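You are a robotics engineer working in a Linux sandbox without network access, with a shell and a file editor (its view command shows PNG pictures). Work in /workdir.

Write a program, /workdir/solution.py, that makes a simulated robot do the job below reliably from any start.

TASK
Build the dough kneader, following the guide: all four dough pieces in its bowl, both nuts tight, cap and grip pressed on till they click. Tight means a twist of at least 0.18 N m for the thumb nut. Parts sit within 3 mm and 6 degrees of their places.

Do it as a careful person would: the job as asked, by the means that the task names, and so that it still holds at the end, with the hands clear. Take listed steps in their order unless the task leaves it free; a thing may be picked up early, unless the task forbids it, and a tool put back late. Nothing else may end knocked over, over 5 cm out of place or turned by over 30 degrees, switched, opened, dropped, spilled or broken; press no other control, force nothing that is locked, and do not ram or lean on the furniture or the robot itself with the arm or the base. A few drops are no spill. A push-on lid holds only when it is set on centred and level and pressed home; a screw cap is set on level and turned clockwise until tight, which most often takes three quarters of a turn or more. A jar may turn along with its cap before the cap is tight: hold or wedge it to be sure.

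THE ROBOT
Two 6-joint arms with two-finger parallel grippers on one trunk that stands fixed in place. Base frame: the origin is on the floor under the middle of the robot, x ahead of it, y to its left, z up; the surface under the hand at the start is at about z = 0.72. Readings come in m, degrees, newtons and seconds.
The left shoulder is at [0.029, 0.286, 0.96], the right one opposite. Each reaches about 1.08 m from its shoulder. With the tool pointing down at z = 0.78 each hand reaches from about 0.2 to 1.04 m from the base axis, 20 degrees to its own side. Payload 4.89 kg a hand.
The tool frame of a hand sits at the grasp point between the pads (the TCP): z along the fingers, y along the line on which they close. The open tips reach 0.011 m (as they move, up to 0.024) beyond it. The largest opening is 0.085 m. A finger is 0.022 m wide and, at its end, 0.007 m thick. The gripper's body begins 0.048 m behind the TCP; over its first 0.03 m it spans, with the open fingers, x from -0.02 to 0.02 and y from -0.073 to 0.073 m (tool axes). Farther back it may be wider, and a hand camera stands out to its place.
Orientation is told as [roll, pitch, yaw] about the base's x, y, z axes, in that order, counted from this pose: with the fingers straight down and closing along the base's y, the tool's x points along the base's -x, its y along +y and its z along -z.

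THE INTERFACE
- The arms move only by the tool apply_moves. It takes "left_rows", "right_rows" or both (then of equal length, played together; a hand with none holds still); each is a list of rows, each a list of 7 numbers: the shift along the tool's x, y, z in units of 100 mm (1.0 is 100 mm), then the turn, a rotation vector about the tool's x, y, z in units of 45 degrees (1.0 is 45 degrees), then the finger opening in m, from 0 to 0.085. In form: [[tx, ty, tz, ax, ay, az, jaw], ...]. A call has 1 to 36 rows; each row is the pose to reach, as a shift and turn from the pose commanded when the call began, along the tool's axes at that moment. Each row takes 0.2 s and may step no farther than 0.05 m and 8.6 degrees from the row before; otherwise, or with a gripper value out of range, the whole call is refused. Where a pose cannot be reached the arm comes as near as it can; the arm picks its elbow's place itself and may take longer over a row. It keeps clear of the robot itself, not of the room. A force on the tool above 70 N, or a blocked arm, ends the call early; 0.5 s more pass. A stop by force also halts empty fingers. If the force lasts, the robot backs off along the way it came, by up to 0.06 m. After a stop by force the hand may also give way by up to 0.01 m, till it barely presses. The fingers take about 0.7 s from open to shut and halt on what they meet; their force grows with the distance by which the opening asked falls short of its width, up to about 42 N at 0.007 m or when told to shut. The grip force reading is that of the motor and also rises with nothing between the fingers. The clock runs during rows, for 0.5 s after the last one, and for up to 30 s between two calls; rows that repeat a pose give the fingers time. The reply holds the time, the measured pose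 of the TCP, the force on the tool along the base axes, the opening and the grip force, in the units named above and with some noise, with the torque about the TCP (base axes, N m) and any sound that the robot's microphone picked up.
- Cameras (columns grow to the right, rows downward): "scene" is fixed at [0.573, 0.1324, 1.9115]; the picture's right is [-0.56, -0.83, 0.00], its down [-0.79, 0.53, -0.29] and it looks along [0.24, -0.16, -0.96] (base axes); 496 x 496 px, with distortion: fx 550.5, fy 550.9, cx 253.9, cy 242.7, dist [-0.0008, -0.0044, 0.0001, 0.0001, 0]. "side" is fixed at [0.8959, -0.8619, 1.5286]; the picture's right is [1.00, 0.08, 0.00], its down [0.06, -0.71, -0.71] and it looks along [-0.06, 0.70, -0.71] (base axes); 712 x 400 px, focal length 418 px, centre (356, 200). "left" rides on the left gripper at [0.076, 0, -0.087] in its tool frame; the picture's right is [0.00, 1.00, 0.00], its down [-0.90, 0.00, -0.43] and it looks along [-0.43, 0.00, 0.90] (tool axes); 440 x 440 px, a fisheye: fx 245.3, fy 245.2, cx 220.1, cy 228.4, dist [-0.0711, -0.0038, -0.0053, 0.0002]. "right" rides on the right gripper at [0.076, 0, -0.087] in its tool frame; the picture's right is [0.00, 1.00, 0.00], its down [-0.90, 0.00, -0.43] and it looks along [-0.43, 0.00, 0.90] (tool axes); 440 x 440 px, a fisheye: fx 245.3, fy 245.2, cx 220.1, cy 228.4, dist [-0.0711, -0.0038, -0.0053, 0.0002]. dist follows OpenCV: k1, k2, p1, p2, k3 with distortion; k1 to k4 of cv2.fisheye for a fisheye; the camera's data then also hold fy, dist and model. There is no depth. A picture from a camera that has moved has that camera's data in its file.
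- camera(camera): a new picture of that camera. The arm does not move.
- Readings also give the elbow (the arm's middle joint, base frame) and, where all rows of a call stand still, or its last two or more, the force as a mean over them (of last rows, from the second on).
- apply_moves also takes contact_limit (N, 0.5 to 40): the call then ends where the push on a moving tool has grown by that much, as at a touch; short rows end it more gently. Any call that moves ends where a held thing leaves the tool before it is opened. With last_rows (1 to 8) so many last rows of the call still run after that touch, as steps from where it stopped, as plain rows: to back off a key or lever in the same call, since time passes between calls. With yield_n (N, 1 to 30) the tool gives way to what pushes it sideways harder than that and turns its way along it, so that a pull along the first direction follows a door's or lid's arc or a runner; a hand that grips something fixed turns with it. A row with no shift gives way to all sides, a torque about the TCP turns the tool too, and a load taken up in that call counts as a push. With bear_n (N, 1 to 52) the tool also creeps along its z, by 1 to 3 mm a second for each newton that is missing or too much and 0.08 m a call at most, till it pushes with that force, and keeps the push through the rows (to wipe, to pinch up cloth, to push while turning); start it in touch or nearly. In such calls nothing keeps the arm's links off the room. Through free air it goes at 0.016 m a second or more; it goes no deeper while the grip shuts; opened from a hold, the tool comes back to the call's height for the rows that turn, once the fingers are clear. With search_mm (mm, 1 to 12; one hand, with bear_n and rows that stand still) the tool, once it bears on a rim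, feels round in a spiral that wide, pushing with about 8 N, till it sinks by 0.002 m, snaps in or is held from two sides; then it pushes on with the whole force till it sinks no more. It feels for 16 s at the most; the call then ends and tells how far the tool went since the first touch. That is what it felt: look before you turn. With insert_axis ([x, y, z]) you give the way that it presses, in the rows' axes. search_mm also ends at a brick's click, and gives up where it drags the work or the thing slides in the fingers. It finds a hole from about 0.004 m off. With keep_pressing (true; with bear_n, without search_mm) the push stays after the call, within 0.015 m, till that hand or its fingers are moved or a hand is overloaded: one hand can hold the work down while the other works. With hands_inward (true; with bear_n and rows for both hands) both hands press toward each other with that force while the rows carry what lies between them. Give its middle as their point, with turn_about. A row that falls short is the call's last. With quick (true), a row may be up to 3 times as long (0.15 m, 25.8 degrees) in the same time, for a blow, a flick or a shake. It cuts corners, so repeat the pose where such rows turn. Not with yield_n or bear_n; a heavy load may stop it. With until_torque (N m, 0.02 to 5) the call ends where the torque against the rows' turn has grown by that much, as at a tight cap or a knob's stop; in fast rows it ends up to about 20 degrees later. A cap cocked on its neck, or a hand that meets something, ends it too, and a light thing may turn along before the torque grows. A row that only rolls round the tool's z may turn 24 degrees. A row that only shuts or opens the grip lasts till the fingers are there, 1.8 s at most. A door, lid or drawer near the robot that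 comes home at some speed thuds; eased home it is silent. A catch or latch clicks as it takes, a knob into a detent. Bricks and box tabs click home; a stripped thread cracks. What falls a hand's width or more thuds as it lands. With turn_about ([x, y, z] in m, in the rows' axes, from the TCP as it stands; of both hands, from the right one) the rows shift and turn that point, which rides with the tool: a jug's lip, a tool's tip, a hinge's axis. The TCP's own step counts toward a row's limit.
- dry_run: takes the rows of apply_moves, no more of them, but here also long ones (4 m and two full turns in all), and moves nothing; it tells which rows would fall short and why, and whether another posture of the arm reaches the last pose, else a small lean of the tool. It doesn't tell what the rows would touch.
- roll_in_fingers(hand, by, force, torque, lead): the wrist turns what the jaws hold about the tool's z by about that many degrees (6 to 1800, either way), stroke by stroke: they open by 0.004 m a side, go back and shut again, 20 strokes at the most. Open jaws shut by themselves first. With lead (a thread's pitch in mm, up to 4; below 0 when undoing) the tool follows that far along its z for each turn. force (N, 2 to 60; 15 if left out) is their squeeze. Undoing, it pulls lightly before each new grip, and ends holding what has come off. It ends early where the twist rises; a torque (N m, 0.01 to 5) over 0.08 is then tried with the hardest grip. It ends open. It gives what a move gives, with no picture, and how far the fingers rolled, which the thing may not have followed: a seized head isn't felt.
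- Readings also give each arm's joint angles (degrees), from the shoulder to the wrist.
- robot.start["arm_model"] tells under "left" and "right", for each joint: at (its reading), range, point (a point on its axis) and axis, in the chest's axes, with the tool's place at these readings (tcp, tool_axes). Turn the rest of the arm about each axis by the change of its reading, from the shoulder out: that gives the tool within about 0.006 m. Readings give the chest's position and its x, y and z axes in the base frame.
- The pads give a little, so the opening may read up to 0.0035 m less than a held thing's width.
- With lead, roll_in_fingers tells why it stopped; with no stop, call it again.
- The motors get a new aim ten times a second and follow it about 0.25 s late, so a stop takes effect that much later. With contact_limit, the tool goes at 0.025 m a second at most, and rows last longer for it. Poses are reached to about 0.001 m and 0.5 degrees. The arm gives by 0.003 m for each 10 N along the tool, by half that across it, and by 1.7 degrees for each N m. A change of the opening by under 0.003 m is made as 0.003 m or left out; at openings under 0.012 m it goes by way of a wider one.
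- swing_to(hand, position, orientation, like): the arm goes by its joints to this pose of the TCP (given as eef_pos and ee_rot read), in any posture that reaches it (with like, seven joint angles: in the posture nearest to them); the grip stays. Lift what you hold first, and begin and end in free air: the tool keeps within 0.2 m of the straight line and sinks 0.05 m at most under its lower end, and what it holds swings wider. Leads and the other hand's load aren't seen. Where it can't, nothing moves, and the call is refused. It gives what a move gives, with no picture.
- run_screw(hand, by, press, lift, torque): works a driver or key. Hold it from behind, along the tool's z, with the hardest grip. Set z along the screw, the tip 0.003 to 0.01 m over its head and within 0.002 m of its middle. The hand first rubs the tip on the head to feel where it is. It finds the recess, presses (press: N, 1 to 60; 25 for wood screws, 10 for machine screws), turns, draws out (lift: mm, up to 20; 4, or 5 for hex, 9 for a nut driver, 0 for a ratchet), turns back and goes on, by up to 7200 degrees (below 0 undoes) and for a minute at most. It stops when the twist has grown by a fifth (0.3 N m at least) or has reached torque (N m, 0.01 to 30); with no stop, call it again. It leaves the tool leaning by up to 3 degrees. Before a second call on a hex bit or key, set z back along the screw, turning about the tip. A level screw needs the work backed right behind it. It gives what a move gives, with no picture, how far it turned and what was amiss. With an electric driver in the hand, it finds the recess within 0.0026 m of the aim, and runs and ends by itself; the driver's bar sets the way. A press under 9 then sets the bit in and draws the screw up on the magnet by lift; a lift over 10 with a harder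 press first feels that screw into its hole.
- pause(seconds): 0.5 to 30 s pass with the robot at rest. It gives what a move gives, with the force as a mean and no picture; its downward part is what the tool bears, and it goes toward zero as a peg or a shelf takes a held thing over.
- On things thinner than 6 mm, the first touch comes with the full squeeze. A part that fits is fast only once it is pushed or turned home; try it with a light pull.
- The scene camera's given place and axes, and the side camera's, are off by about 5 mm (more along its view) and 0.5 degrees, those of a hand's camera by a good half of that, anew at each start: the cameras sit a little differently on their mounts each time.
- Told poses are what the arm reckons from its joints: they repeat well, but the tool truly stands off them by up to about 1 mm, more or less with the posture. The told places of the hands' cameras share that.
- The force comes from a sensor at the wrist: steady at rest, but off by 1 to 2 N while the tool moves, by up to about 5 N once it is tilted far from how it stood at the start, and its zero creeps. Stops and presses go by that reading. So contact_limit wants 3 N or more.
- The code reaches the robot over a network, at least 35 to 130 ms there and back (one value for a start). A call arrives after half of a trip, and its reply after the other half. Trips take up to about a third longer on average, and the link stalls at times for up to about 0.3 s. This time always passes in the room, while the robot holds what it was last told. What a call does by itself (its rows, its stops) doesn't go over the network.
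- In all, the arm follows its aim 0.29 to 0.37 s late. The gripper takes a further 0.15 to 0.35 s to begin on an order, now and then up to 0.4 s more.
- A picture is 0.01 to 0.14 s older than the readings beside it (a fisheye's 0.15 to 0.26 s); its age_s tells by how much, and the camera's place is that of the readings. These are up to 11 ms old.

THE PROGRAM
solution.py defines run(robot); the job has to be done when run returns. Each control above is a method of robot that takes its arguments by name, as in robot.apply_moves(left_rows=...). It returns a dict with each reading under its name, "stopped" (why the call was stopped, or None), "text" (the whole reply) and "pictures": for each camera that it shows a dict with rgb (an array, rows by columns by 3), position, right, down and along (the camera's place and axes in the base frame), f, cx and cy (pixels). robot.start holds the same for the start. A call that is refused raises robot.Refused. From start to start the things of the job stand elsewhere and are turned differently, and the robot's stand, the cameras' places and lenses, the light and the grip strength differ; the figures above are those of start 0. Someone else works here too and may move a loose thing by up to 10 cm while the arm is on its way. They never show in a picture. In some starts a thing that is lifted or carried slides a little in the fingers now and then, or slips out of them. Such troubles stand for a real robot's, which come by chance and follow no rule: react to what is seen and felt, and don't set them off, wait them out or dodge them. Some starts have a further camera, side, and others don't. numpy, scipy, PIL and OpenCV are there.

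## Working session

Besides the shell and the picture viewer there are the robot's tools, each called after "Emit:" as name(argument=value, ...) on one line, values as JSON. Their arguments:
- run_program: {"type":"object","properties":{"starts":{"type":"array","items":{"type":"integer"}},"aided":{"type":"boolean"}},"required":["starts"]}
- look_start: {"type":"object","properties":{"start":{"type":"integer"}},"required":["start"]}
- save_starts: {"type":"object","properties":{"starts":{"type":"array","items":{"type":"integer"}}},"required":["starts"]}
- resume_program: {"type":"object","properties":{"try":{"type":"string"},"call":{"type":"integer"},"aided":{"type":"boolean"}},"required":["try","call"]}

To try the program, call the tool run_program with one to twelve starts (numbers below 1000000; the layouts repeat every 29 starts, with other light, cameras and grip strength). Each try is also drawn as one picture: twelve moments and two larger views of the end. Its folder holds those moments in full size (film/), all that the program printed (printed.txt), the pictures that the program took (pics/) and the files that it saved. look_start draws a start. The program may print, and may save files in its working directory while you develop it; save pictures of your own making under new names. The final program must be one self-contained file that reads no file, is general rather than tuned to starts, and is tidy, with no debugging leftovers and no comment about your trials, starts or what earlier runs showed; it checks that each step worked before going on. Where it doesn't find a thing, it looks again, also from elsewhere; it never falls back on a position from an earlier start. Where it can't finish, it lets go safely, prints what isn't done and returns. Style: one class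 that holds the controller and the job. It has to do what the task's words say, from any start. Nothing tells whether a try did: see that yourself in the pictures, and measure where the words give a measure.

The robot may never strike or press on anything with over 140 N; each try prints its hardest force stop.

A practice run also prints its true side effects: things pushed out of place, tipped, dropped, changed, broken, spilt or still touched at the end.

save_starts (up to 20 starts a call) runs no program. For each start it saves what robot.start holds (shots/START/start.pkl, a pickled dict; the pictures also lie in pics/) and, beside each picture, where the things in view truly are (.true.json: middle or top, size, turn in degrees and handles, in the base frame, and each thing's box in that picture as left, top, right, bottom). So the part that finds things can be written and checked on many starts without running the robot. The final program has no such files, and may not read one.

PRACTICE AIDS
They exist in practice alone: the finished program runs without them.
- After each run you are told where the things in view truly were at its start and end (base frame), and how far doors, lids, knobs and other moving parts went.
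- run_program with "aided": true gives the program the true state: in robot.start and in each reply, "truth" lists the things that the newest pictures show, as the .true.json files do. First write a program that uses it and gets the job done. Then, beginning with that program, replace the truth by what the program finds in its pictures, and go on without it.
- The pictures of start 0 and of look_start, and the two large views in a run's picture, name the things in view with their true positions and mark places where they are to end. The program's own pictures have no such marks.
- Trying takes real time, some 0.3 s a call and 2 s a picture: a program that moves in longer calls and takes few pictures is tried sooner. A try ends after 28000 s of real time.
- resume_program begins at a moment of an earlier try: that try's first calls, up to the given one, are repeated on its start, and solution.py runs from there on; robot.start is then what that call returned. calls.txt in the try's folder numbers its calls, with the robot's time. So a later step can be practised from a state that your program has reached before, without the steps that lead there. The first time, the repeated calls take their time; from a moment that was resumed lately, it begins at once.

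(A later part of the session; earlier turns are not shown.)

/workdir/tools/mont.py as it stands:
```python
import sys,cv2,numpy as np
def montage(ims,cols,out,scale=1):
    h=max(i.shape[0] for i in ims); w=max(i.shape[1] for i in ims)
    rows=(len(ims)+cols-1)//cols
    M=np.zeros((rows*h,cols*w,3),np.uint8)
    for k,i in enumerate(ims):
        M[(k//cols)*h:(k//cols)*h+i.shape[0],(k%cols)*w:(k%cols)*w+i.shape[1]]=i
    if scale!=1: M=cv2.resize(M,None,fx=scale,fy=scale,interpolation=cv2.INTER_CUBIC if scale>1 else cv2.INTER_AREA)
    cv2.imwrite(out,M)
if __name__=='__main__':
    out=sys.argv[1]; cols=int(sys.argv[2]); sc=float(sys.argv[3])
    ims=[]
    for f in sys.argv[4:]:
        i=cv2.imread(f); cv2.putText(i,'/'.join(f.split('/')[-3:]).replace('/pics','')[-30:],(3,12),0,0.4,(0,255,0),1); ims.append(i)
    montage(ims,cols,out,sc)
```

```bash
cd /workdir; python3 - <<'E'
import json
for s in range(29):
    for c in ['scene','side','left','right']:
        try: j=json.load(open(f'shots/{s}/pics/000_{c}.true.json'))
        except: print(s,c,'none');continue
        for t in j['things']:
            if 'size' not in t: print(s,c,t)
E
python3 - <<'E'
import pickle,numpy as np
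for s in range(29):
    d=pickle.load(open(f'/workdir/shots/{s}/start.pkl','rb'))
    print(s,d['left_eef_pos'],d['left_ee_rot'],d['right_eef_pos'],d['right_ee_rot'],d['chest position'],d['pictures']['scene']['position'],round(d['pictures']['scene']['f']),d['pictures']['left']['f'],d['pictures']['left']['rgb'].shape,d['pictures']['scene']['rgb'].shape)
E
```

```text
1 scene {'name': 'orange t-shirt', 'centre': [0.14, -0.982, 0.752], 'corners': [[0.09, -1.099, 0.728], [0.178, -1.083, 0.722], [0.16, -0.862, 0.724], [0.104, -0.875, 0.724]], 'top_z': 0.831, 'own_corners': [[0.08, -0.929, 0.721], [0.137, -0.974, 0.721], [0.105, -1.086, 0.721], [0.155, -0.889, 0.721]], 'lies_open': 0.21, 'neck': [0.183, -1.057, 0.725], 'box': [431, 303, 510, 365]}
1 scene {'name': 'napkin', 'centre': [0.813, 0.019, 0.72], 'corners': [[0.628, 0.029, 0.721], [0.809, -0.162, 0.721], [0.996, 0.019, 0.722], [0.815, 0.21, 0.721]], 'top_z': 0.722, 'own_corners': [[0.815, 0.21, 0.721], [0.628, 0.029, 0.721], [0.809, -0.162, 0.721], [0.996, 0.019, 0.722]], 'lies_open': 1.0, 'box': [57, 117, 152, 227]}
1 side {'name': 'orange t-shirt', 'centre': [0.14, -0.982, 0.752], 'corners': [[0.09, -1.099, 0.728], [0.178, -1.083, 0.722], [0.16, -0.862, 0.724], [0.104, -0.875, 0.724]], 'top_z': 0.831, 'own_corners': [[0.08, -0.929, 0.721], [0.137, -0.974, 0.721], [0.105, -1.086, 0.721], [0.155, -0.889, 0.721]], 'lies_open': 0.21, 'neck': [0.183, -1.057, 0.725], 'box': [258, 351, 336, 400]}
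1 side {'name': 'napkin', 'centre': [0.813, 0.019, 0.72], 'corners': [[0.628, 0.029, 0.721], [0.809, -0.162, 0.721], [0.996, 0.019, 0.722], [0.815, 0.21, 0.721]], 'top_z': 0.722, 'own_corners': [[0.815, 0.21, 0.721], [0.628, 0.029, 0.721], [0.809, -0.162, 0.721], [0.996, 0.019, 0.722]], 'lies_open': 1.0, 'box': [346, 86, 422, 128]}
1 left {'name': 'orange t-shirt', 'centre': [0.14, -0.982, 0.752], 'corners': [[0.09, -1.099, 0.728], [0.178, -1.083, 0.722], [0.16, -0.862, 0.724], [0.104, -0.875, 0.724]], 'top_z': 0.831, 'own_corners': [[0.08, -0.929, 0.721], [0.137, -0.974, 0.721], [0.105, -1.086, 0.721], [0.155, -0.889, 0.721]], 'lies_open': 0.21, 'neck': [0.183, -1.057, 0.725]}
1 left {'name': 'napkin', 'centre': [0.813, 0.019, 0.72], 'corners': [[0.628, 0.029, 0.721], [0.809, -0.162, 0.721], [0.996, 0.019, 0.722], [0.815, 0.21, 0.721]], 'top_z': 0.722, 'own_corners': [[0.815, 0.21, 0.721], [0.628, 0.029, 0.721], [0.809, -0.162, 0.721], [0.996, 0.019, 0.722]], 'lies_open': 1.0, 'box': [175, 198, 325, 327]}
1 right {'name': 'orange t-shirt', 'centre': [0.14, -0.982, 0.752], 'corners': [[0.09, -1.099, 0.728], [0.178, -1.083, 0.722], [0.16, -0.862, 0.724], [0.104, -0.875, 0.724]], 'top_z': 0.831, 'own_corners': [[0.08, -0.929, 0.721], [0.137, -0.974, 0.721], [0.105, -1.086, 0.721], [0.155, -0.889, 0.721]], 'lies_open': 0.21, 'neck': [0.183, -1.057, 0.725], 'box': [118, 85, 246, 170]}
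1 right {'name': 'napkin', 'centre': [0.813, 0.019, 0.72], 'corners': [[0.628, 0.029, 0.721], [0.809, -0.162, 0.721], [0.996, 0.019, 0.722], [0.815, 0.21, 0.721]], 'top_z': 0.722, 'own_corners': [[0.815, 0.21, 0.721], [0.628, 0.029, 0.721], [0.809, -0.162, 0.721], [0.996, 0.019, 0.722]], 'lies_open': 1.0, 'box': [390, 281, 440, 344]}
3 scene {'name': 'orange t-shirt', 'centre': [0.843, -0.696, 0.752], 'corners': [[0.89, -0.813, 0.728], [0.942, -0.74, 0.722], [0.772, -0.596, 0.724], [0.742, -0.645, 0.724]], 'top_z': 0.831, 'own_corners': [[0.764, -0.7, 0.721], [0.836, -0.692, 0.721], [0.892, -0.794, 0.721], [0.788, -0.619, 0.721]], 'lies_open': 0.21, 'neck': [0.927, -0.718, 0.725], 'box': [443, 140, 510, 220]}
3 side {'name': 'orange t-shirt', 'centre': [0.843, -0.696, 0.752], 'corners': [[0.89, -0.813, 0.728], [0.942, -0.74, 0.722], [0.772, -0.596, 0.724], [0.742, -0.645, 0.724]], 'top_z': 0.831, 'own_corners': [[0.764, -0.7, 0.721], [0.836, -0.692, 0.721], [0.892, -0.794, 0.721], [0.788, -0.619, 0.721]], 'lies_open': 0.21, 'neck': [0.927, -0.718, 0.725], 'box': [281, 356, 362, 400]}
3 left {'name': 'orange t-shirt', 'centre': [0.843, -0.696, 0.752], 'corners': [[0.89, -0.813, 0.728], [0.942, -0.74, 0.722], [0.772, -0.596, 0.724], [0.742, -0.645, 0.724]], 'top_z': 0.831, 'own_corners': [[0.764, -0.7, 0.721], [0.836, -0.692, 0.721], [0.892, -0.794, 0.721], [0.788, -0.619, 0.721]], 'lies_open': 0.21, 'neck': [0.927, -0.718, 0.725], 'box': [-17, 244, 15, 300]}
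3 right {'name': 'orange t-shirt', 'centre': [0.843, -0.696, 0.752], 'corners': [[0.89, -0.813, 0.728], [0.942, -0.74, 0.722], [0.772, -0.596, 0.724], [0.742, -0.645, 0.724]], 'top_z': 0.831, 'own_corners': [[0.764, -0.7, 0.721], [0.836, -0.692, 0.721], [0.892, -0.794, 0.721], [0.788, -0.619, 0.721]], 'lies_open': 0.21, 'neck': [0.927, -0.718, 0.725], 'box': [85, 232, 166, 319]}
10 scene {'name': 'orange t-shirt', 'centre': [0.14, -0.982, 0.752], 'corners': [[0.09, -1.099, 0.728], [0.178, -1.083, 0.722], [0.16, -0.862, 0.724], [0.104, -0.875, 0.724]], 'top_z': 0.831, 'own_corners': [[0.08, -0.929, 0.721], [0.137, -0.974, 0.721], [0.105, -1.086, 0.721], [0.155, -0.889, 0.721]], 'lies_open': 0.21, 'neck': [0.183, -1.057, 0.725], 'box': [458, 97, 510, 187]}
10 side {'name': 'orange t-shirt', 'centre': [0.14, -0.982, 0.752], 'corners': [[0.09, -1.099, 0.728], [0.178, -1.083, 0.722], [0.16, -0.862, 0.724], [0.104, -0.875, 0.724]], 'top_z': 0.831, 'own_corners': [[0.08, -0.929, 0.721], [0.137, -0.974, 0.721], [0.105, -1.086, 0.721], [0.155, -0.889, 0.721]], 'lies_open': 0.21, 'neck': [0.183, -1.057, 0.725], 'box': [347, 99, 400, 143]}
10 left {'name': 'orange t-shirt', 'centre': [0.14, -0.982, 0.752], 'corners': [[0.09, -1.099, 0.728], [0.178, -1.083, 0.722], [0.16, -0.862, 0.724], [0.104, -0.875, 0.724]], 'top_z': 0.831, 'own_corners': [[0.08, -0.929, 0.721], [0.137, -0.974, 0.721], [0.105, -1.086, 0.721], [0.155, -0.889, 0.721]], 'lies_open': 0.21, 'neck': [0.183, -1.057, 0.725]}
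10 right {'name': 'orange t-shirt', 'centre': [0.14, -0.982, 0.752], 'corners': [[0.09, -1.099, 0.728], [0.178, -1.083, 0.722], [0.16, -0.862, 0.724], [0.104, -0.875, 0.724]], 'top_z': 0.831, 'own_corners': [[0.08, -0.929, 0.721], [0.137, -0.974, 0.721], [0.105, -1.086, 0.721], [0.155, -0.889, 0.721]], 'lies_open': 0.21, 'neck': [0.183, -1.057, 0.725], 'box': [112, 83, 255, 179]}
0 [0.6172, 0.1526, 1.0599] [0.0, 0.0, 0.0] [0.6711, -0.4097, 1.0457] [0.0, 0.0, -0.1] [0.0003, -0.0, 0.9601] [0.573  0.1324 1.9115] 550 245.3 (440, 440, 3) (496, 496, 3)
1 [0.5568, -0.06, 1.0765] [0.0, 0.0, 0.0] [0.208, -0.9127, 1.12] [0.0, 0.0, 0.0] [0.0001, -0.0003, 0.9601] [ 0.2005 -0.3735  1.896 ] 416 245.3 (440, 440, 3) (496, 496, 3)
2 [0.4656, 0.0908, 1.1468] [0.0, 0.0, 0.0] [0.5607, -0.4133, 1.1343] [0.0, 0.0, 0.0] [0.0, 0.0001, 0.9599] [0.488  0.1399 1.851 ] 494 245.3 (440, 440, 3) (496, 496, 3)
3 [0.5346, 0.1678, 1.0839] [0.0, 0.0, 0.0] [0.6074, -0.4794, 1.0578] [0.0, 0.0, 0.0] [-0.0001, -0.0001, 0.9601] [ 0.507  -0.1248  1.918 ] 491 245.3 (440, 440, 3) (496, 496, 3)
4 [0.5385, 0.1565, 1.1471] [0.0, -0.1, 0.0] [0.4952, -0.2631, 1.1437] [0.0, 0.0, 0.0] [-0.0002, 0.0002, 0.9603] [ 0.5091 -0.3688  1.8686] 464 245.3 (440, 440, 3) (496, 496, 3)
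5 [0.4694, 0.065, 1.1382] [-0.1, 0.0, -0.1] [0.4823, -0.3828, 1.0861] [-0.2, 0.0, 0.0] [-0.0002, 0.0001, 0.9601] [ 0.3164 -0.1032  2.2628] 676 245.3 (440, 440, 3) (496, 496, 3)
6 [0.5477, 0.1194, 1.1121] [0.0, 0.0, 0.0] [0.6079, -0.4042, 1.1043] [0.1, 0.1, 0.0] [0.0001, -0.0001, 0.9601] [0.7155 0.0171 1.912 ] 492 245.3 (440, 440, 3) (496, 496, 3)
7 [0.5539, 0.0858, 1.0798] [-0.1, 0.2, 0.0] [0.4698, -0.4543, 1.1382] [-0.1, -0.1, 0.0] [0.0, -0.0002, 0.9599] [ 0.249  -0.3837  2.2101] 589 245.3 (440, 440, 3) (496, 496, 3)
8 [0.5525, 0.0935, 1.0952] [0.0, 0.0, 0.0] [0.4951, -0.4269, 1.0831] [0.0, 0.0, 0.0] [0.0001, -0.0, 0.96] [0.4923 0.0125 1.9194] 416 245.3 (440, 440, 3) (496, 496, 3)
9 [0.5929, 0.2234, 1.0636] [0.0, 0.0, 0.0] [0.6087, -0.3871, 1.0504] [-0.1, -0.1, 0.0] [-0.0, 0.0002, 0.9602] [ 0.4103 -0.2325  1.9073] 488 245.3 (440, 440, 3) (496, 496, 3)
10 [0.4658, -0.0896, 1.0734] [0.0, 0.0, 0.0] [0.2076, -0.917, 1.0609] [0.1, 0.0, 0.0] [0.0001, -0.0001, 0.9599] [ 0.368  -0.2714  1.9327] 527 245.3 (440, 440, 3) (496, 496, 3)
11 [0.5244, 0.1978, 1.0438] [0.0, 0.0, 0.0] [0.514, -0.322, 1.096] [0.0, 0.0, 0.0] [-0.0001, 0.0001, 0.96] [ 0.4906 -0.2481  1.8915] 478 245.3 (440, 440, 3) (496, 496, 3)
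12 [0.5514, 0.1, 1.1149] [0.0, 0.0, 0.0] [0.5489, -0.4651, 1.1267] [0.0, 0.1, 0.1] [-0.0, 0.0001, 0.96] [ 0.6529 -0.234   1.9205] 498 245.3 (440, 440, 3) (496, 496, 3)
13 [0.541, 0.1486, 1.0818] [0.0, 0.0, 0.0] [0.5443, -0.3128, 1.0877] [0.1, 0.0, -0.1] [0.0001, -0.0, 0.96] [ 0.4944 -0.3508  1.8509] 520 245.3 (440, 440, 3) (496, 496, 3)
14 [0.5462, 0.1247, 1.1161] [0.0, 0.0, 0.0] [0.6272, -0.4784, 1.0547] [0.0, 0.0, -0.1] [-0.0002, -0.0, 0.9599] [ 0.4789 -0.1297  1.9341] 492 245.3 (440, 440, 3) (496, 496, 3)
15 [0.5468, 0.122, 1.0779] [0.0, 0.1, 0.0] [0.5323, -0.4185, 1.0974] [0.0, 0.0, 0.0] [0.0001, 0.0, 0.96] [ 0.8356 -0.2208  1.9071] 482 245.3 (440, 440, 3) (496, 496, 3)
16 [0.5454, 0.1275, 1.1042] [-0.1, -0.1, -0.1] [0.6813, -0.2758, 1.0477] [0.0, 0.0, 0.0] [-0.0, 0.0, 0.96] [0.5554 0.2093 1.8533] 508 245.3 (440, 440, 3) (496, 496, 3)
17 [0.5335, 0.1728, 1.1432] [0.0, -0.1, -0.1] [0.4996, -0.2534, 1.1318] [0.1, -0.1, -0.1] [0.0002, -0.0001, 0.9598] [ 0.4362 -0.1526  1.8472] 475 245.3 (440, 440, 3) (496, 496, 3)
18 [0.5328, 0.1743, 1.1228] [0.0, 0.0, 0.0] [0.596, -0.4287, 1.1383] [0.0, 0.0, 0.0] [-0.0, 0.0001, 0.9599] [0.5777 0.1288 1.8597] 445 245.3 (440, 440, 3) (496, 496, 3)
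19 [0.5436, 0.1377, 1.0942] [0.0, -0.1, 0.0] [0.5885, -0.2805, 1.1339] [0.0, 0.0, -0.1] [0.0002, -0.0002, 0.9601] [0.5291 0.1543 1.8457] 519 245.3 (440, 440, 3) (496, 496, 3)
20 [0.5919, 0.1627, 1.0695] [0.0, 0.0, -0.1] [0.5754, -0.3406, 1.0975] [0.0, 0.0, 0.0] [0.0002, 0.0001, 0.9601] [ 0.4822 -0.3346  1.8794] 498 245.3 (440, 440, 3) (496, 496, 3)
21 [0.5396, 0.1526, 1.0511] [0.0, 0.0, 0.0] [0.6119, -0.4417, 1.1475] [0.0, 0.0, 0.0] [0.0, 0.0001, 0.9601] [ 0.3249 -0.1639  1.8321] 517 245.3 (440, 440, 3) (496, 496, 3)
22 [0.5486, 0.1163, 1.0889] [-0.1, 0.0, 0.1] [0.5166, -0.4291, 1.0838] [0.0, 0.0, 0.0] [0.0001, -0.0001, 0.9599] [ 0.4367 -0.2628  1.9235] 478 245.3 (440, 440, 3) (496, 496, 3)
23 [0.5538, 0.0866, 1.1214] [0.0, 0.0, 0.0] [0.597, -0.3779, 1.0749] [-0.1, -0.1, 0.0] [-0.0001, 0.0001, 0.96] [ 0.4438 -0.3887  1.8798] 435 245.3 (440, 440, 3) (496, 496, 3)
24 [0.6089, 0.2587, 1.0845] [0.0, 0.0, 0.0] [0.619, -0.3811, 1.0793] [-0.1, 0.0, 0.0] [-0.0001, 0.0, 0.9601] [ 0.1728 -0.0341  2.2029] 647 245.3 (440, 440, 3) (496, 496, 3)
25 [0.5337, 0.1724, 1.1264] [0.0, 0.0, -0.1] [0.5156, -0.22, 1.1356] [0.0, 0.0, 0.0] [0.0001, 0.0001, 0.9601] [ 0.5162 -0.1954  1.8737] 454 245.3 (440, 440, 3) (496, 496, 3)
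26 [0.5413, 0.1466, 1.1043] [0.0, 0.0, 0.0] [0.6279, -0.3307, 1.0883] [0.0, 0.0, 0.0] [-0.0, 0.0002, 0.9599] [ 0.7544 -0.1987  1.9192] 464 245.3 (440, 440, 3) (496, 496, 3)
27 [0.4666, 0.0837, 1.1472] [0.0, 0.0, 0.0] [0.5298, -0.3333, 1.0497] [0.0, -0.1, 0.0] [-0.0, 0.0, 0.9599] [0.4143 0.0574 1.8945] 563 245.3 (440, 440, 3) (496, 496, 3)
28 [0.5446, 0.1326, 1.1481] [0.0, 0.0, 0.0] [0.5668, -0.2986, 1.109] [0.1, 0.0, -0.1] [0.0001, 0.0, 0.96] [ 0.5946 -0.0624  1.9188] 497 245.3 (440, 440, 3) (496, 496, 3)
```

Emit:
look_start(start=1)

```text
time_s: 0.0
left_eef_pos: [0.5568, -0.06, 1.0765]
left_ee_rot: [0.0, 0.0, 0.0]
left_ft_force: [0.0, 0.0, 0.0]
left_torque: [0.0, 0.0, 0.0]
left_gripper_width: 0.0851
left_finger_force: 0.0
left_joint angles: [32.8, 26.0, 0.0, 67.4, 93.4, 90.0, 32.8]
left_elbow: [0.213, 0.3129, 1.342]
right_eef_pos: [0.208, -0.9127, 1.12]
right_ee_rot: [0.0, 0.0, 0.0]
right_ft_force: [0.0, 0.0, 0.0]
right_torque: [0.0, 0.0, 0.0]
right_gripper_width: 0.0851
right_finger_force: 0.1
right_joint angles: [-88.4, 0.7, 0.0, 92.6, 93.3, 90.0, -88.4]
right_elbow: [0.067, -0.4249, 1.3848]
chest position: [0.0001, -0.0003, 0.9601]
chest axes: [[1.0, 0.0, 0.0], [0.0, 1.0, 0.0], [0.0, 0.0, 1.0]]
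pictures: runs/003_start1/pics/000_scene.png, runs/003_start1/pics/000_right.png, runs/003_start1/pics/000_left.png, runs/003_start1/pics/000_side.png
```

View /workdir/runs/003_start1/pics/000_side.png

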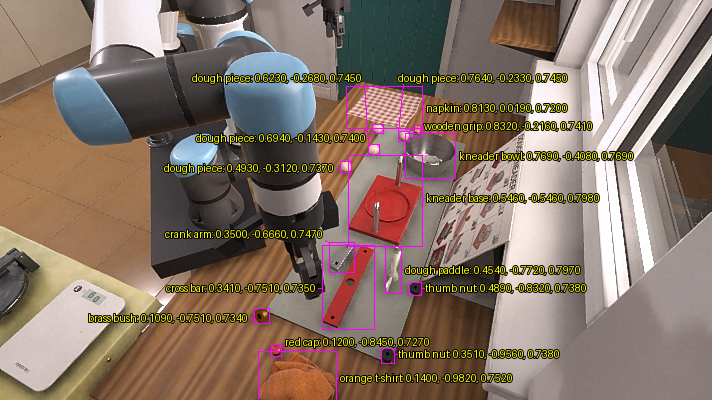

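```bash
cd /workdir; python3 tools/mont.py v/a.png 4 1 $(for i in 12 13 14 15 16 17 18 19 20 21 22 23 24 25 26 28; do echo shots/$i/pics/000_scene.png; done)
```

```text
(no output)
```

View /workdir/v/a.png

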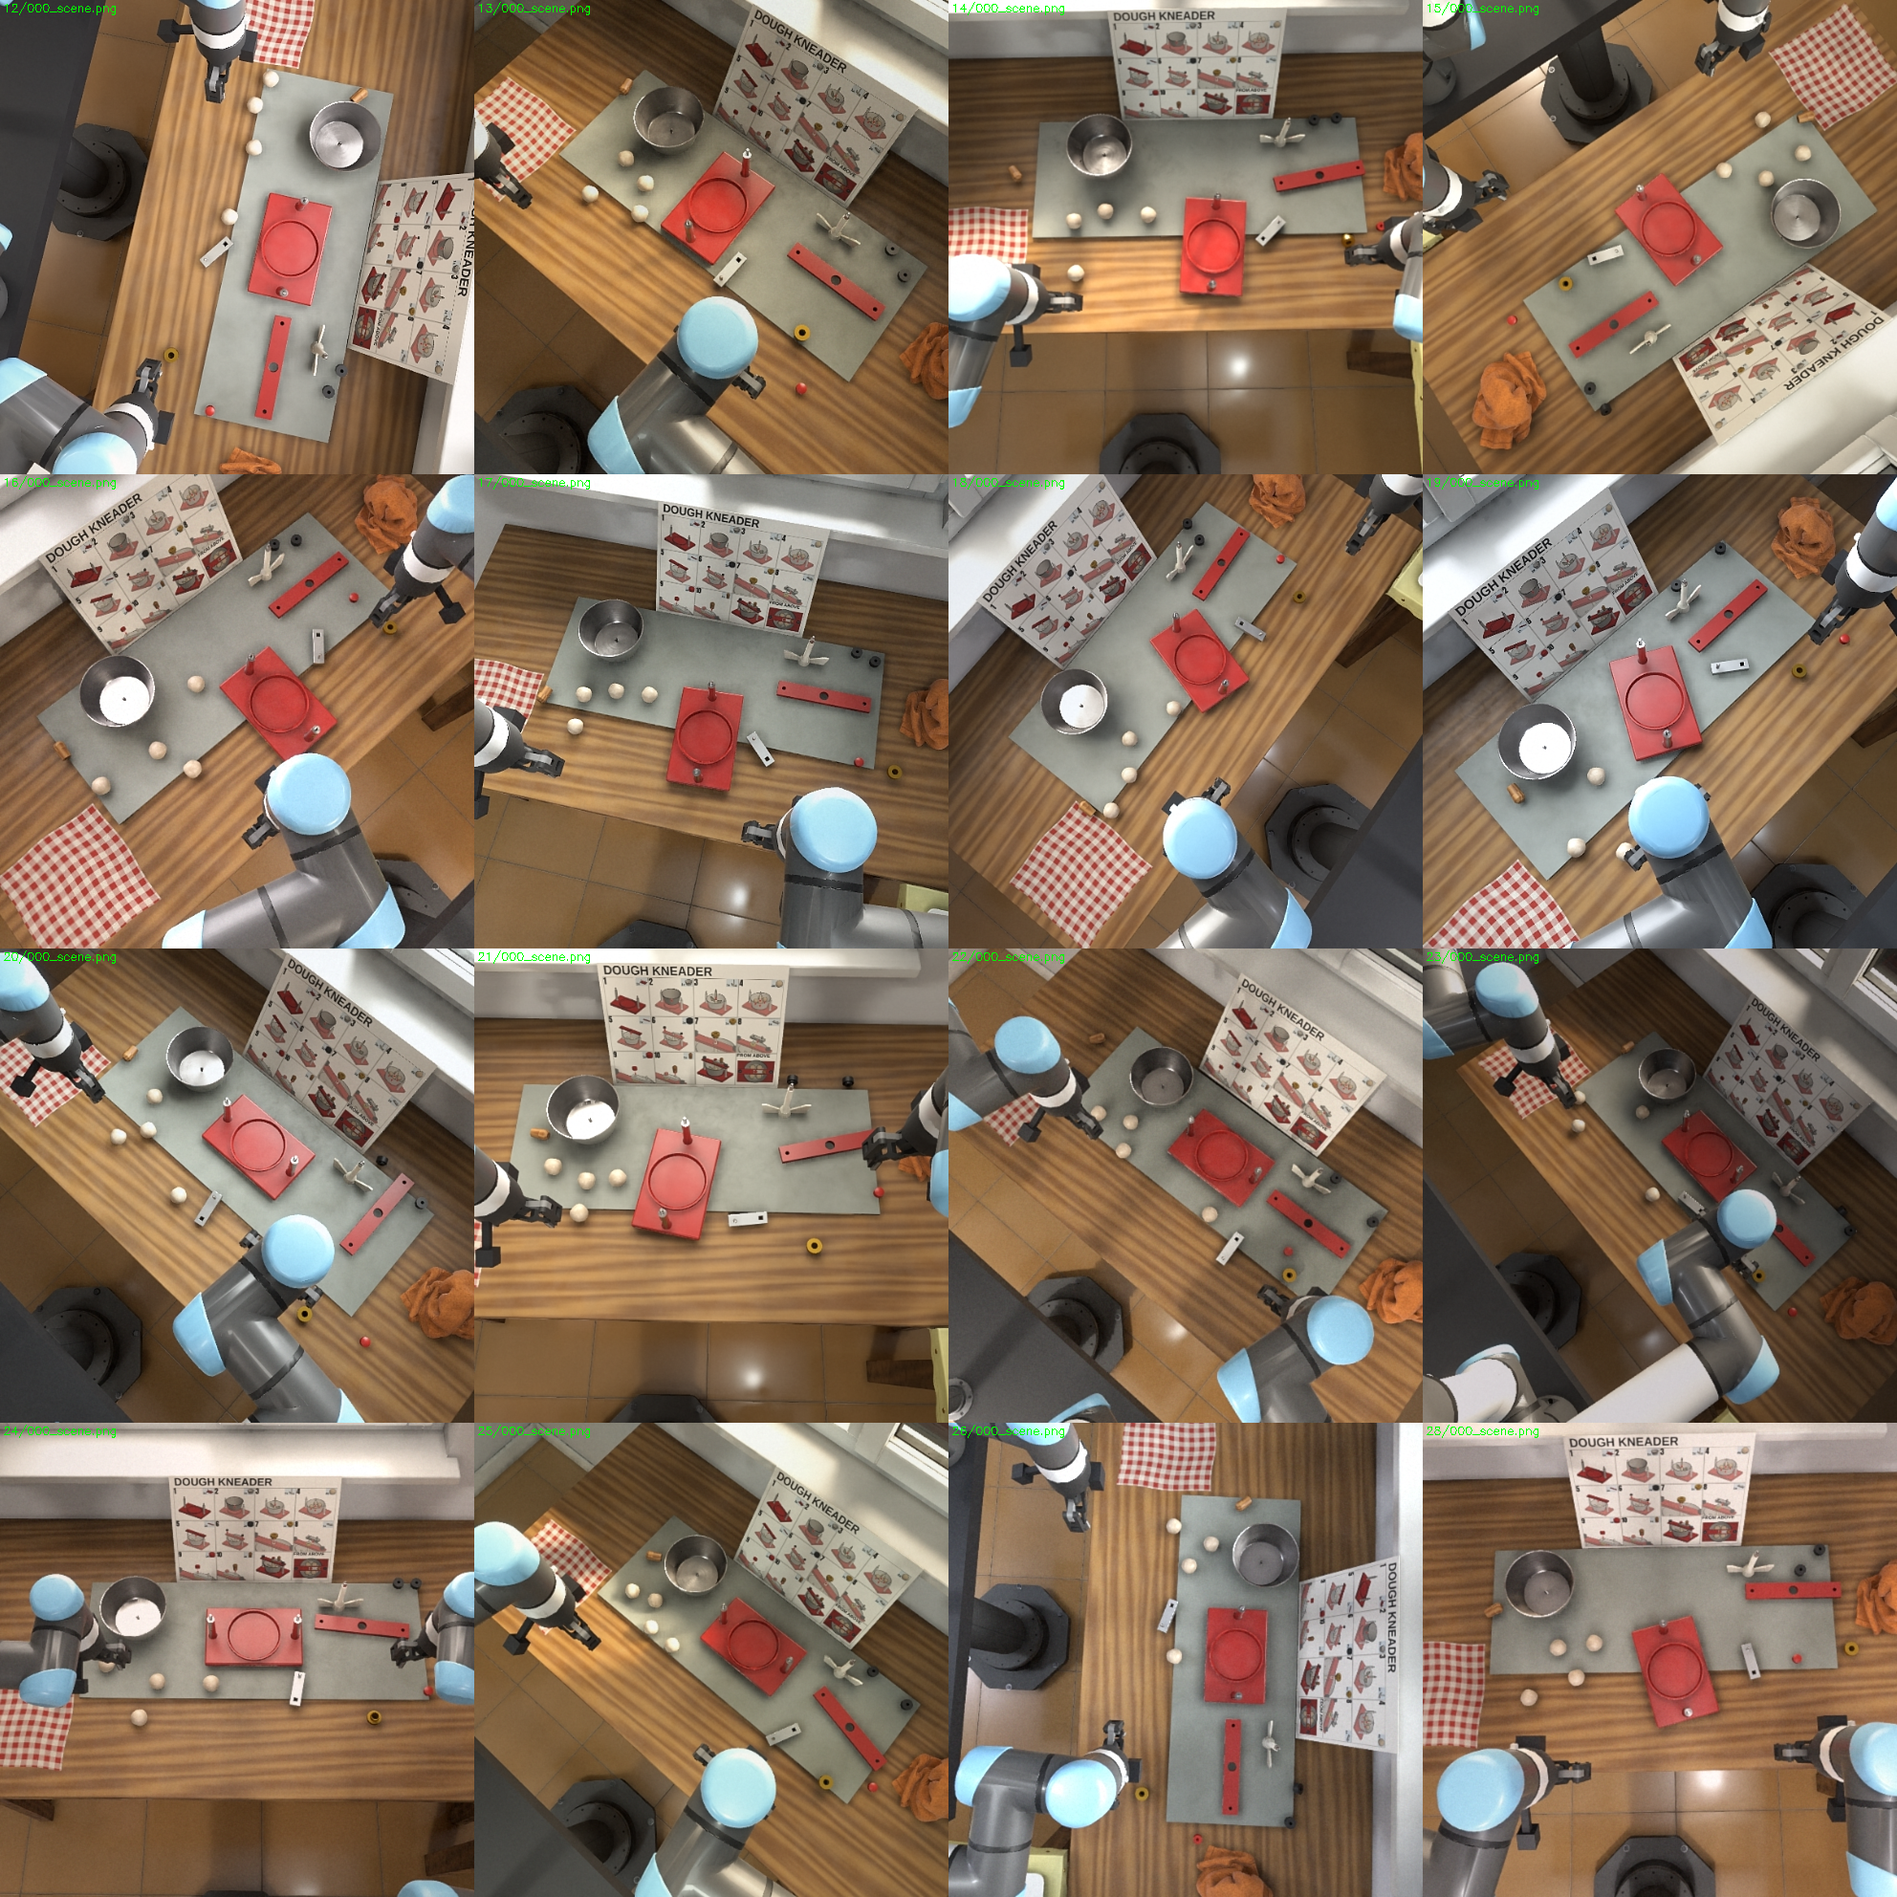

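```bash
cd /workdir; mkdir -p dev; cat > dev/lib0.py <<'E'
import numpy as np, cv2, json, time, pickle
from scipy.spatial.transform import Rotation as Rot
R0=np.diag([-1.,1,-1])
def rpy(r,p,y): return Rot.from_euler('xyz',[r,p,y],degrees=True).as_matrix()@R0
class B:
    def __init__(s,robot):
        s.r=robot; s.last=dict(robot.start); s.jaw={'left':0.085,'right':0.085}
    def pose(s,h):
        return np.array(s.last[h+'_eef_pos']), rpy(*s.last[h+'_ee_rot'])
    def call(s,name,**k):
        t=time.time()
        r=getattr(s.r,name)(**k)
        for a,b in r.items(): s.last[a]=b
        return r
    def rows(s,h,p,R=None,jaw=None,step=0.045,ang=8,hold=0):
        p0,R_0=s.pose(h)
        if R is None: R=R_0
        if jaw is None: jaw=s.jaw[h]
        d=R_0.T@(np.array(p)-p0); rv=Rot.from_matrix(R_0.T@R).as_rotvec(degrees=True)
        n=max(1,int(np.ceil(max(np.linalg.norm(d)/step,np.linalg.norm(rv)/ang))))
        return [list(d*k/n*10)+list(rv*k/n/45)+[jaw] for k in list(range(1,n+1))+[n]*hold]
    def go(s,h,p,R=None,jaw=None,step=0.045,hold=0,**k):
        while True:
            rows=s.rows(h,p,R,jaw,step,hold=hold)
            if jaw is not None: s.jaw[h]=jaw
            r=s.call('apply_moves',**{h+'_rows':rows[:36]},**k)
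            if len(rows)<=36 or r['stopped']: break
        q,Rq=s.pose(h)
        print('go',h,np.round(p,4),'err',np.round((q-p)*1000,1),r['stopped'],s.last[h+'_ft_force'],s.last[h+'_gripper_width'],s.last[h+'_joint angles'],list(r.get('pictures',{})))
        return r
    def look(s,h,target,dist,yaw=0,pitch=0):
        R=rpy(0,pitch,yaw)
        cam=np.array(target)-R@np.array([-0.43,0,0.9])*dist
        s.go(h,cam-R@np.array([0.076,0,-0.087]),R)
        return s.call('camera',camera=h)
E
cat > dev/e1.py <<'E'
def run(robot):
    b=B(robot)
    print([m for m in dir(robot) if not m.startswith('_')])
    T={}
    for t in robot.start['truth']: T.setdefault(t['name'],[]).append(np.array(t['centre']))
    print(robot.start['truth'])
    h='right'
    b.go('left',[0.5,0.4,1.05],rpy(0,0,0))
    r=b.go(h,[0.7,-0.3,1.0],rpy(0,0,0))
    print(r['text']); print(r.keys())
    for y in (-0.18,-0.02):
      for z in (1.0,0.92):
        r=b.look(h,[1.08,y,z-0.1],0.2,0,-20)
    print(r['text']); print(r.keys())
    b.go(h,[0.75,-0.3,1.0],rpy(0,0,0))
    for n in ['brass bush','red cap','crank arm','cross bar']:
        c=T[n][0]
        b.go(h,c+[0,0,0.06],rpy(0,0,0)); b.call('camera',camera=h)
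    c=T['thumb nut'][0]
    b.go(h,c+[0,0,0.2],rpy(0,0,0))
    b.go(h,c+[0,0,0.04],rpy(0,0,0)); b.call('camera',camera=h)
    b.go(h,c+[0,0,0.2],rpy(0,0,0))
    c=T['dough paddle'][0]
    b.go(h,c+[0,0,0.14],rpy(0,0,0)); b.call('camera',camera=h)
    b.go(h,c+[-0.04,0,0.06],rpy(0,0,0)); b.call('camera',camera=h)
    b.go(h,c+[-0.04,0,0.16],rpy(0,0,0))
    c=T['kneader base'][0]
    b.go(h,c+[0,0,0.14],rpy(0,0,0)); b.call('camera',camera=h)
    b.go(h,c+[0,-0.105,0.1],rpy(0,0,0)); b.call('camera',camera=h)
    b.go(h,c+[-0.03,-0.105,0.06],rpy(0,0,0)); b.call('camera',camera=h)
    b.go(h,c+[-0.03,-0.105,0.16],rpy(0,0,0))
    b.go(h,[0.6,-0.4,1.05],rpy(0,0,0))
    h='left'
    c=T['kneader bowl'][0]
    b.go(h,c+[0,0,0.12],rpy(0,0,0)); b.call('camera',camera=h)
    c=T['wooden grip'][0]
    b.go(h,c+[0,0,0.15],rpy(0,0,0)); b.call('camera',camera=h)
    b.go(h,c+[0,0,0.04],rpy(0,0,90)); b.call('camera',camera=h)
    b.go(h,c+[0,0,0.04],rpy(0,0,0)); b.call('camera',camera=h)
    b.go(h,c+[0,0,0.04],rpy(0,0,-90)); b.call('camera',camera=h)
    b.go(h,c+[0,0,0.15],rpy(0,0,0))
E
cat dev/lib0.py dev/e1.py > solution.py
```

```text
(no output)
```

Emit:
run_program(starts=[3], aided=true)

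```text
start 3: the program ran to its end; ended at 57 s after 47 calls; force stops 0; side effects: none; picture: runs/004_start3/film.png
truly, at the start (base frame, m): kneader base middle [0.822, -0.1, 0.798], turned -90.0 degrees; kneader bowl middle [0.882, 0.155, 0.769], turned -90.0 degrees; dough paddle middle [0.917, -0.325, 0.797], turned -90.0 degrees; dough piece middle [0.728, 0.242, 0.745], turned 50.0 degrees; dough piece middle [0.659, 0.319, 0.745], turned -37.0 degrees; dough piece middle [0.699, 0.142, 0.745], turned 27.0 degrees; dough piece middle [0.61, -0.044, 0.736], turned 161.0 degrees; cross bar middle [0.79, -0.457, 0.735], turned 102.0 degrees; brass bush middle [0.686, -0.515, 0.739], turned -157.0 degrees; crank arm middle [0.687, -0.227, 0.747], turned 125.0 degrees; thumb nut middle [0.984, -0.401, 0.738], turned -169.0 degrees; thumb nut middle [0.962, -0.536, 0.738], turned 15.0 degrees; red cap middle [0.604, -0.583, 0.727], turned -98.0 degrees; wooden grip middle [0.806, 0.305, 0.741], turned 91.0 degrees; orange t-shirt middle [0.843, -0.696, 0.752], its own corners (two of the hem, then the upper outer ends) [[0.764, -0.7, 0.721], [0.836, -0.692, 0.721], [0.892, -0.794, 0.721], [0.788, -0.619, 0.721]], the middle of its top edge [0.927, -0.718, 0.725], 21% lying open
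truly, at the end (base frame, m): kneader base middle [0.822, -0.1, 0.798], turned -90.0 degrees; kneader bowl middle [0.882, 0.155, 0.769], turned -90.0 degrees; dough paddle middle [0.917, -0.325, 0.797], turned -90.0 degrees; dough piece middle [0.728, 0.242, 0.745], turned 50.0 degrees; dough piece middle [0.659, 0.319, 0.745], turned -37.0 degrees; dough piece middle [0.699, 0.142, 0.745], turned 27.0 degrees; dough piece middle [0.61, -0.044, 0.736], turned 161.0 degrees; cross bar middle [0.79, -0.457, 0.735], turned 102.0 degrees; brass bush middle [0.686, -0.515, 0.739], turned -157.0 degrees; crank arm middle [0.687, -0.227, 0.747], turned 125.0 degrees; thumb nut middle [0.984, -0.401, 0.738], turned -169.0 degrees; thumb nut middle [0.962, -0.536, 0.738], turned 15.0 degrees; red cap middle [0.604, -0.583, 0.727], turned -98.0 degrees; wooden grip middle [0.806, 0.305, 0.741], turned 91.0 degrees; napkin middle [0.611, 0.489, 0.72], its own corners [[0.478, 0.625, 0.721], [0.474, 0.365, 0.721], [0.737, 0.358, 0.721], [0.741, 0.618, 0.722]], 100% lying open; grey work board middle [0.822, -0.1, 0.724], turned -90.0 degrees
787] err [-0.2  0.2 -0.2] None [0.2, 0.1, 0.0] 0.0853 [-30.3, 28.7, 0.0, 112.2, 140.9, 89.9, -30.1] []
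go right [ 0.687 -0.227  0.807] err [-0.3 -1.3 -0.4] None [-0.2, 0.0, -0.3] 0.0853 [5.2, 35.5, 0.0, 95.5, 130.7, 90.0, 5.2] []
go right [ 0.79  -0.457  0.795] err [-0.5 -0.2  0.1] None [-0.2, 0.3, -0.1] 0.0853 [-13.4, 44.5, 0.0, 80.6, 125.0, 90.1, -13.5] []
go right [ 0.984 -0.401  0.938] err [-22.4  -4.9 -15.7] None [-0.2, -0.4, 0.2] 0.0853 [-7.7, 73.2, 0.0, 4.8, 78.4, 89.9, -7.8] []
go right [ 0.984 -0.401  0.778] err [ 0.  -0.4  0.3] None [-0.1, 0.1, 0.4] 0.0853 [-7.2, 82.5, 0.0, 6.9, 89.6, 89.9, -7.3] []
go right [ 0.984 -0.401  0.938] err [  -1.    -0.2 -130.1] None [0.4, -0.1, -0.3] 0.0853 [-7.2, 82.3, 0.0, 2.9, 85.6, 89.9, -7.3] []
go right [ 0.917 -0.325  0.937] err [0.3 0.5 0.1] None [-0.1, 0.2, -0.4] 0.0853 [-2.4, 58.1, 0.0, 32.7, 90.7, 90.5, -2.0] []
go right [ 0.877 -0.325  0.857] err [-0.3  0.8 -0.3] None [0.0, 0.0, -0.2] 0.0853 [-2.7, 52.7, 0.0, 54.8, 107.4, 89.9, -2.8] []
go right [ 0.877 -0.325  0.957] err [-0.4 -0.4  0.5] None [-0.1, -0.3, -0.2] 0.0853 [-2.8, 49.0, 0.0, 46.7, 95.8, 89.9, -2.9] []
go right [ 0.822 -0.1    0.938] err [ 0.5 -0.1  0.1] None [-0.1, -0.3, -0.1] 0.0853 [13.4, 50.3, 0.0, 47.2, 97.5, 90.0, 13.4] []
go right [ 0.822 -0.205  0.898] err [0.  0.2 0.1] None [0.1, 0.1, 0.0] 0.0853 [6.0, 45.9, 0.0, 61.3, 107.3, 89.8, 5.9] []
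go right [ 0.792 -0.205  0.858] err [-0.4  0.  -0.1] None [0.0, -0.3, 0.2] 0.0853 [6.2, 44.0, 0.0, 71.0, 115.1, 89.9, 6.2] []
go right [ 0.792 -0.205  0.958] err [ 0.7 -0.1  0.1] None [0.1, 0.3, -0.6] 0.0853 [6.4, 39.6, 0.0, 63.1, 102.4, 90.4, 6.8] []
go right [ 0.6  -0.4   1.05] err [ 0.2 -0.9 -1.5] None [0.9, 0.2, -0.6] 0.0853 [-12.5, 5.6, 0.0, 98.1, 103.8, 89.5, -12.6] []
go left [0.882 0.155 0.889] err [-0.4  0.1 -0.7] None [-0.4, 0.3, -0.1] 0.0853 [8.9, 58.9, 0.0, 38.2, 97.1, 90.0, 8.9] []
go left [0.806 0.305 0.891] err [0.  0.4 0. ] None [0.0, 0.0, -0.3] 0.0853 [-1.5, 41.0, 0.0, 71.1, 112.2, 89.8, -1.5] []
go left [0.806 0.305 0.781] err [0.5 0.1 0.2] None [-0.4, -0.2, 0.0] 0.0853 [-1.4, 48.4, 0.0, 75.7, 124.3, 90.1, 88.6] []
go left [0.806 0.305 0.781] err [-0.2  0.   0.5] None [-0.3, -0.1, -0.2] 0.0853 [-1.4, 48.4, 0.0, 75.5, 123.7, 90.1, -1.3] []
go left [0.806 0.305 0.781] err [-0.3 -0.2 -0.7] None [0.1, -0.1, 0.1] 0.0853 [-1.4, 48.4, 0.0, 75.6, 124.1, 90.1, -91.4] []
go left [0.806 0.305 0.891] err [0.8 0.5 0.7] None [-0.1, -0.2, -0.5] 0.0853 [-1.5, 41.2, 0.0, 70.6, 111.7, 90.0, -1.6] []
```

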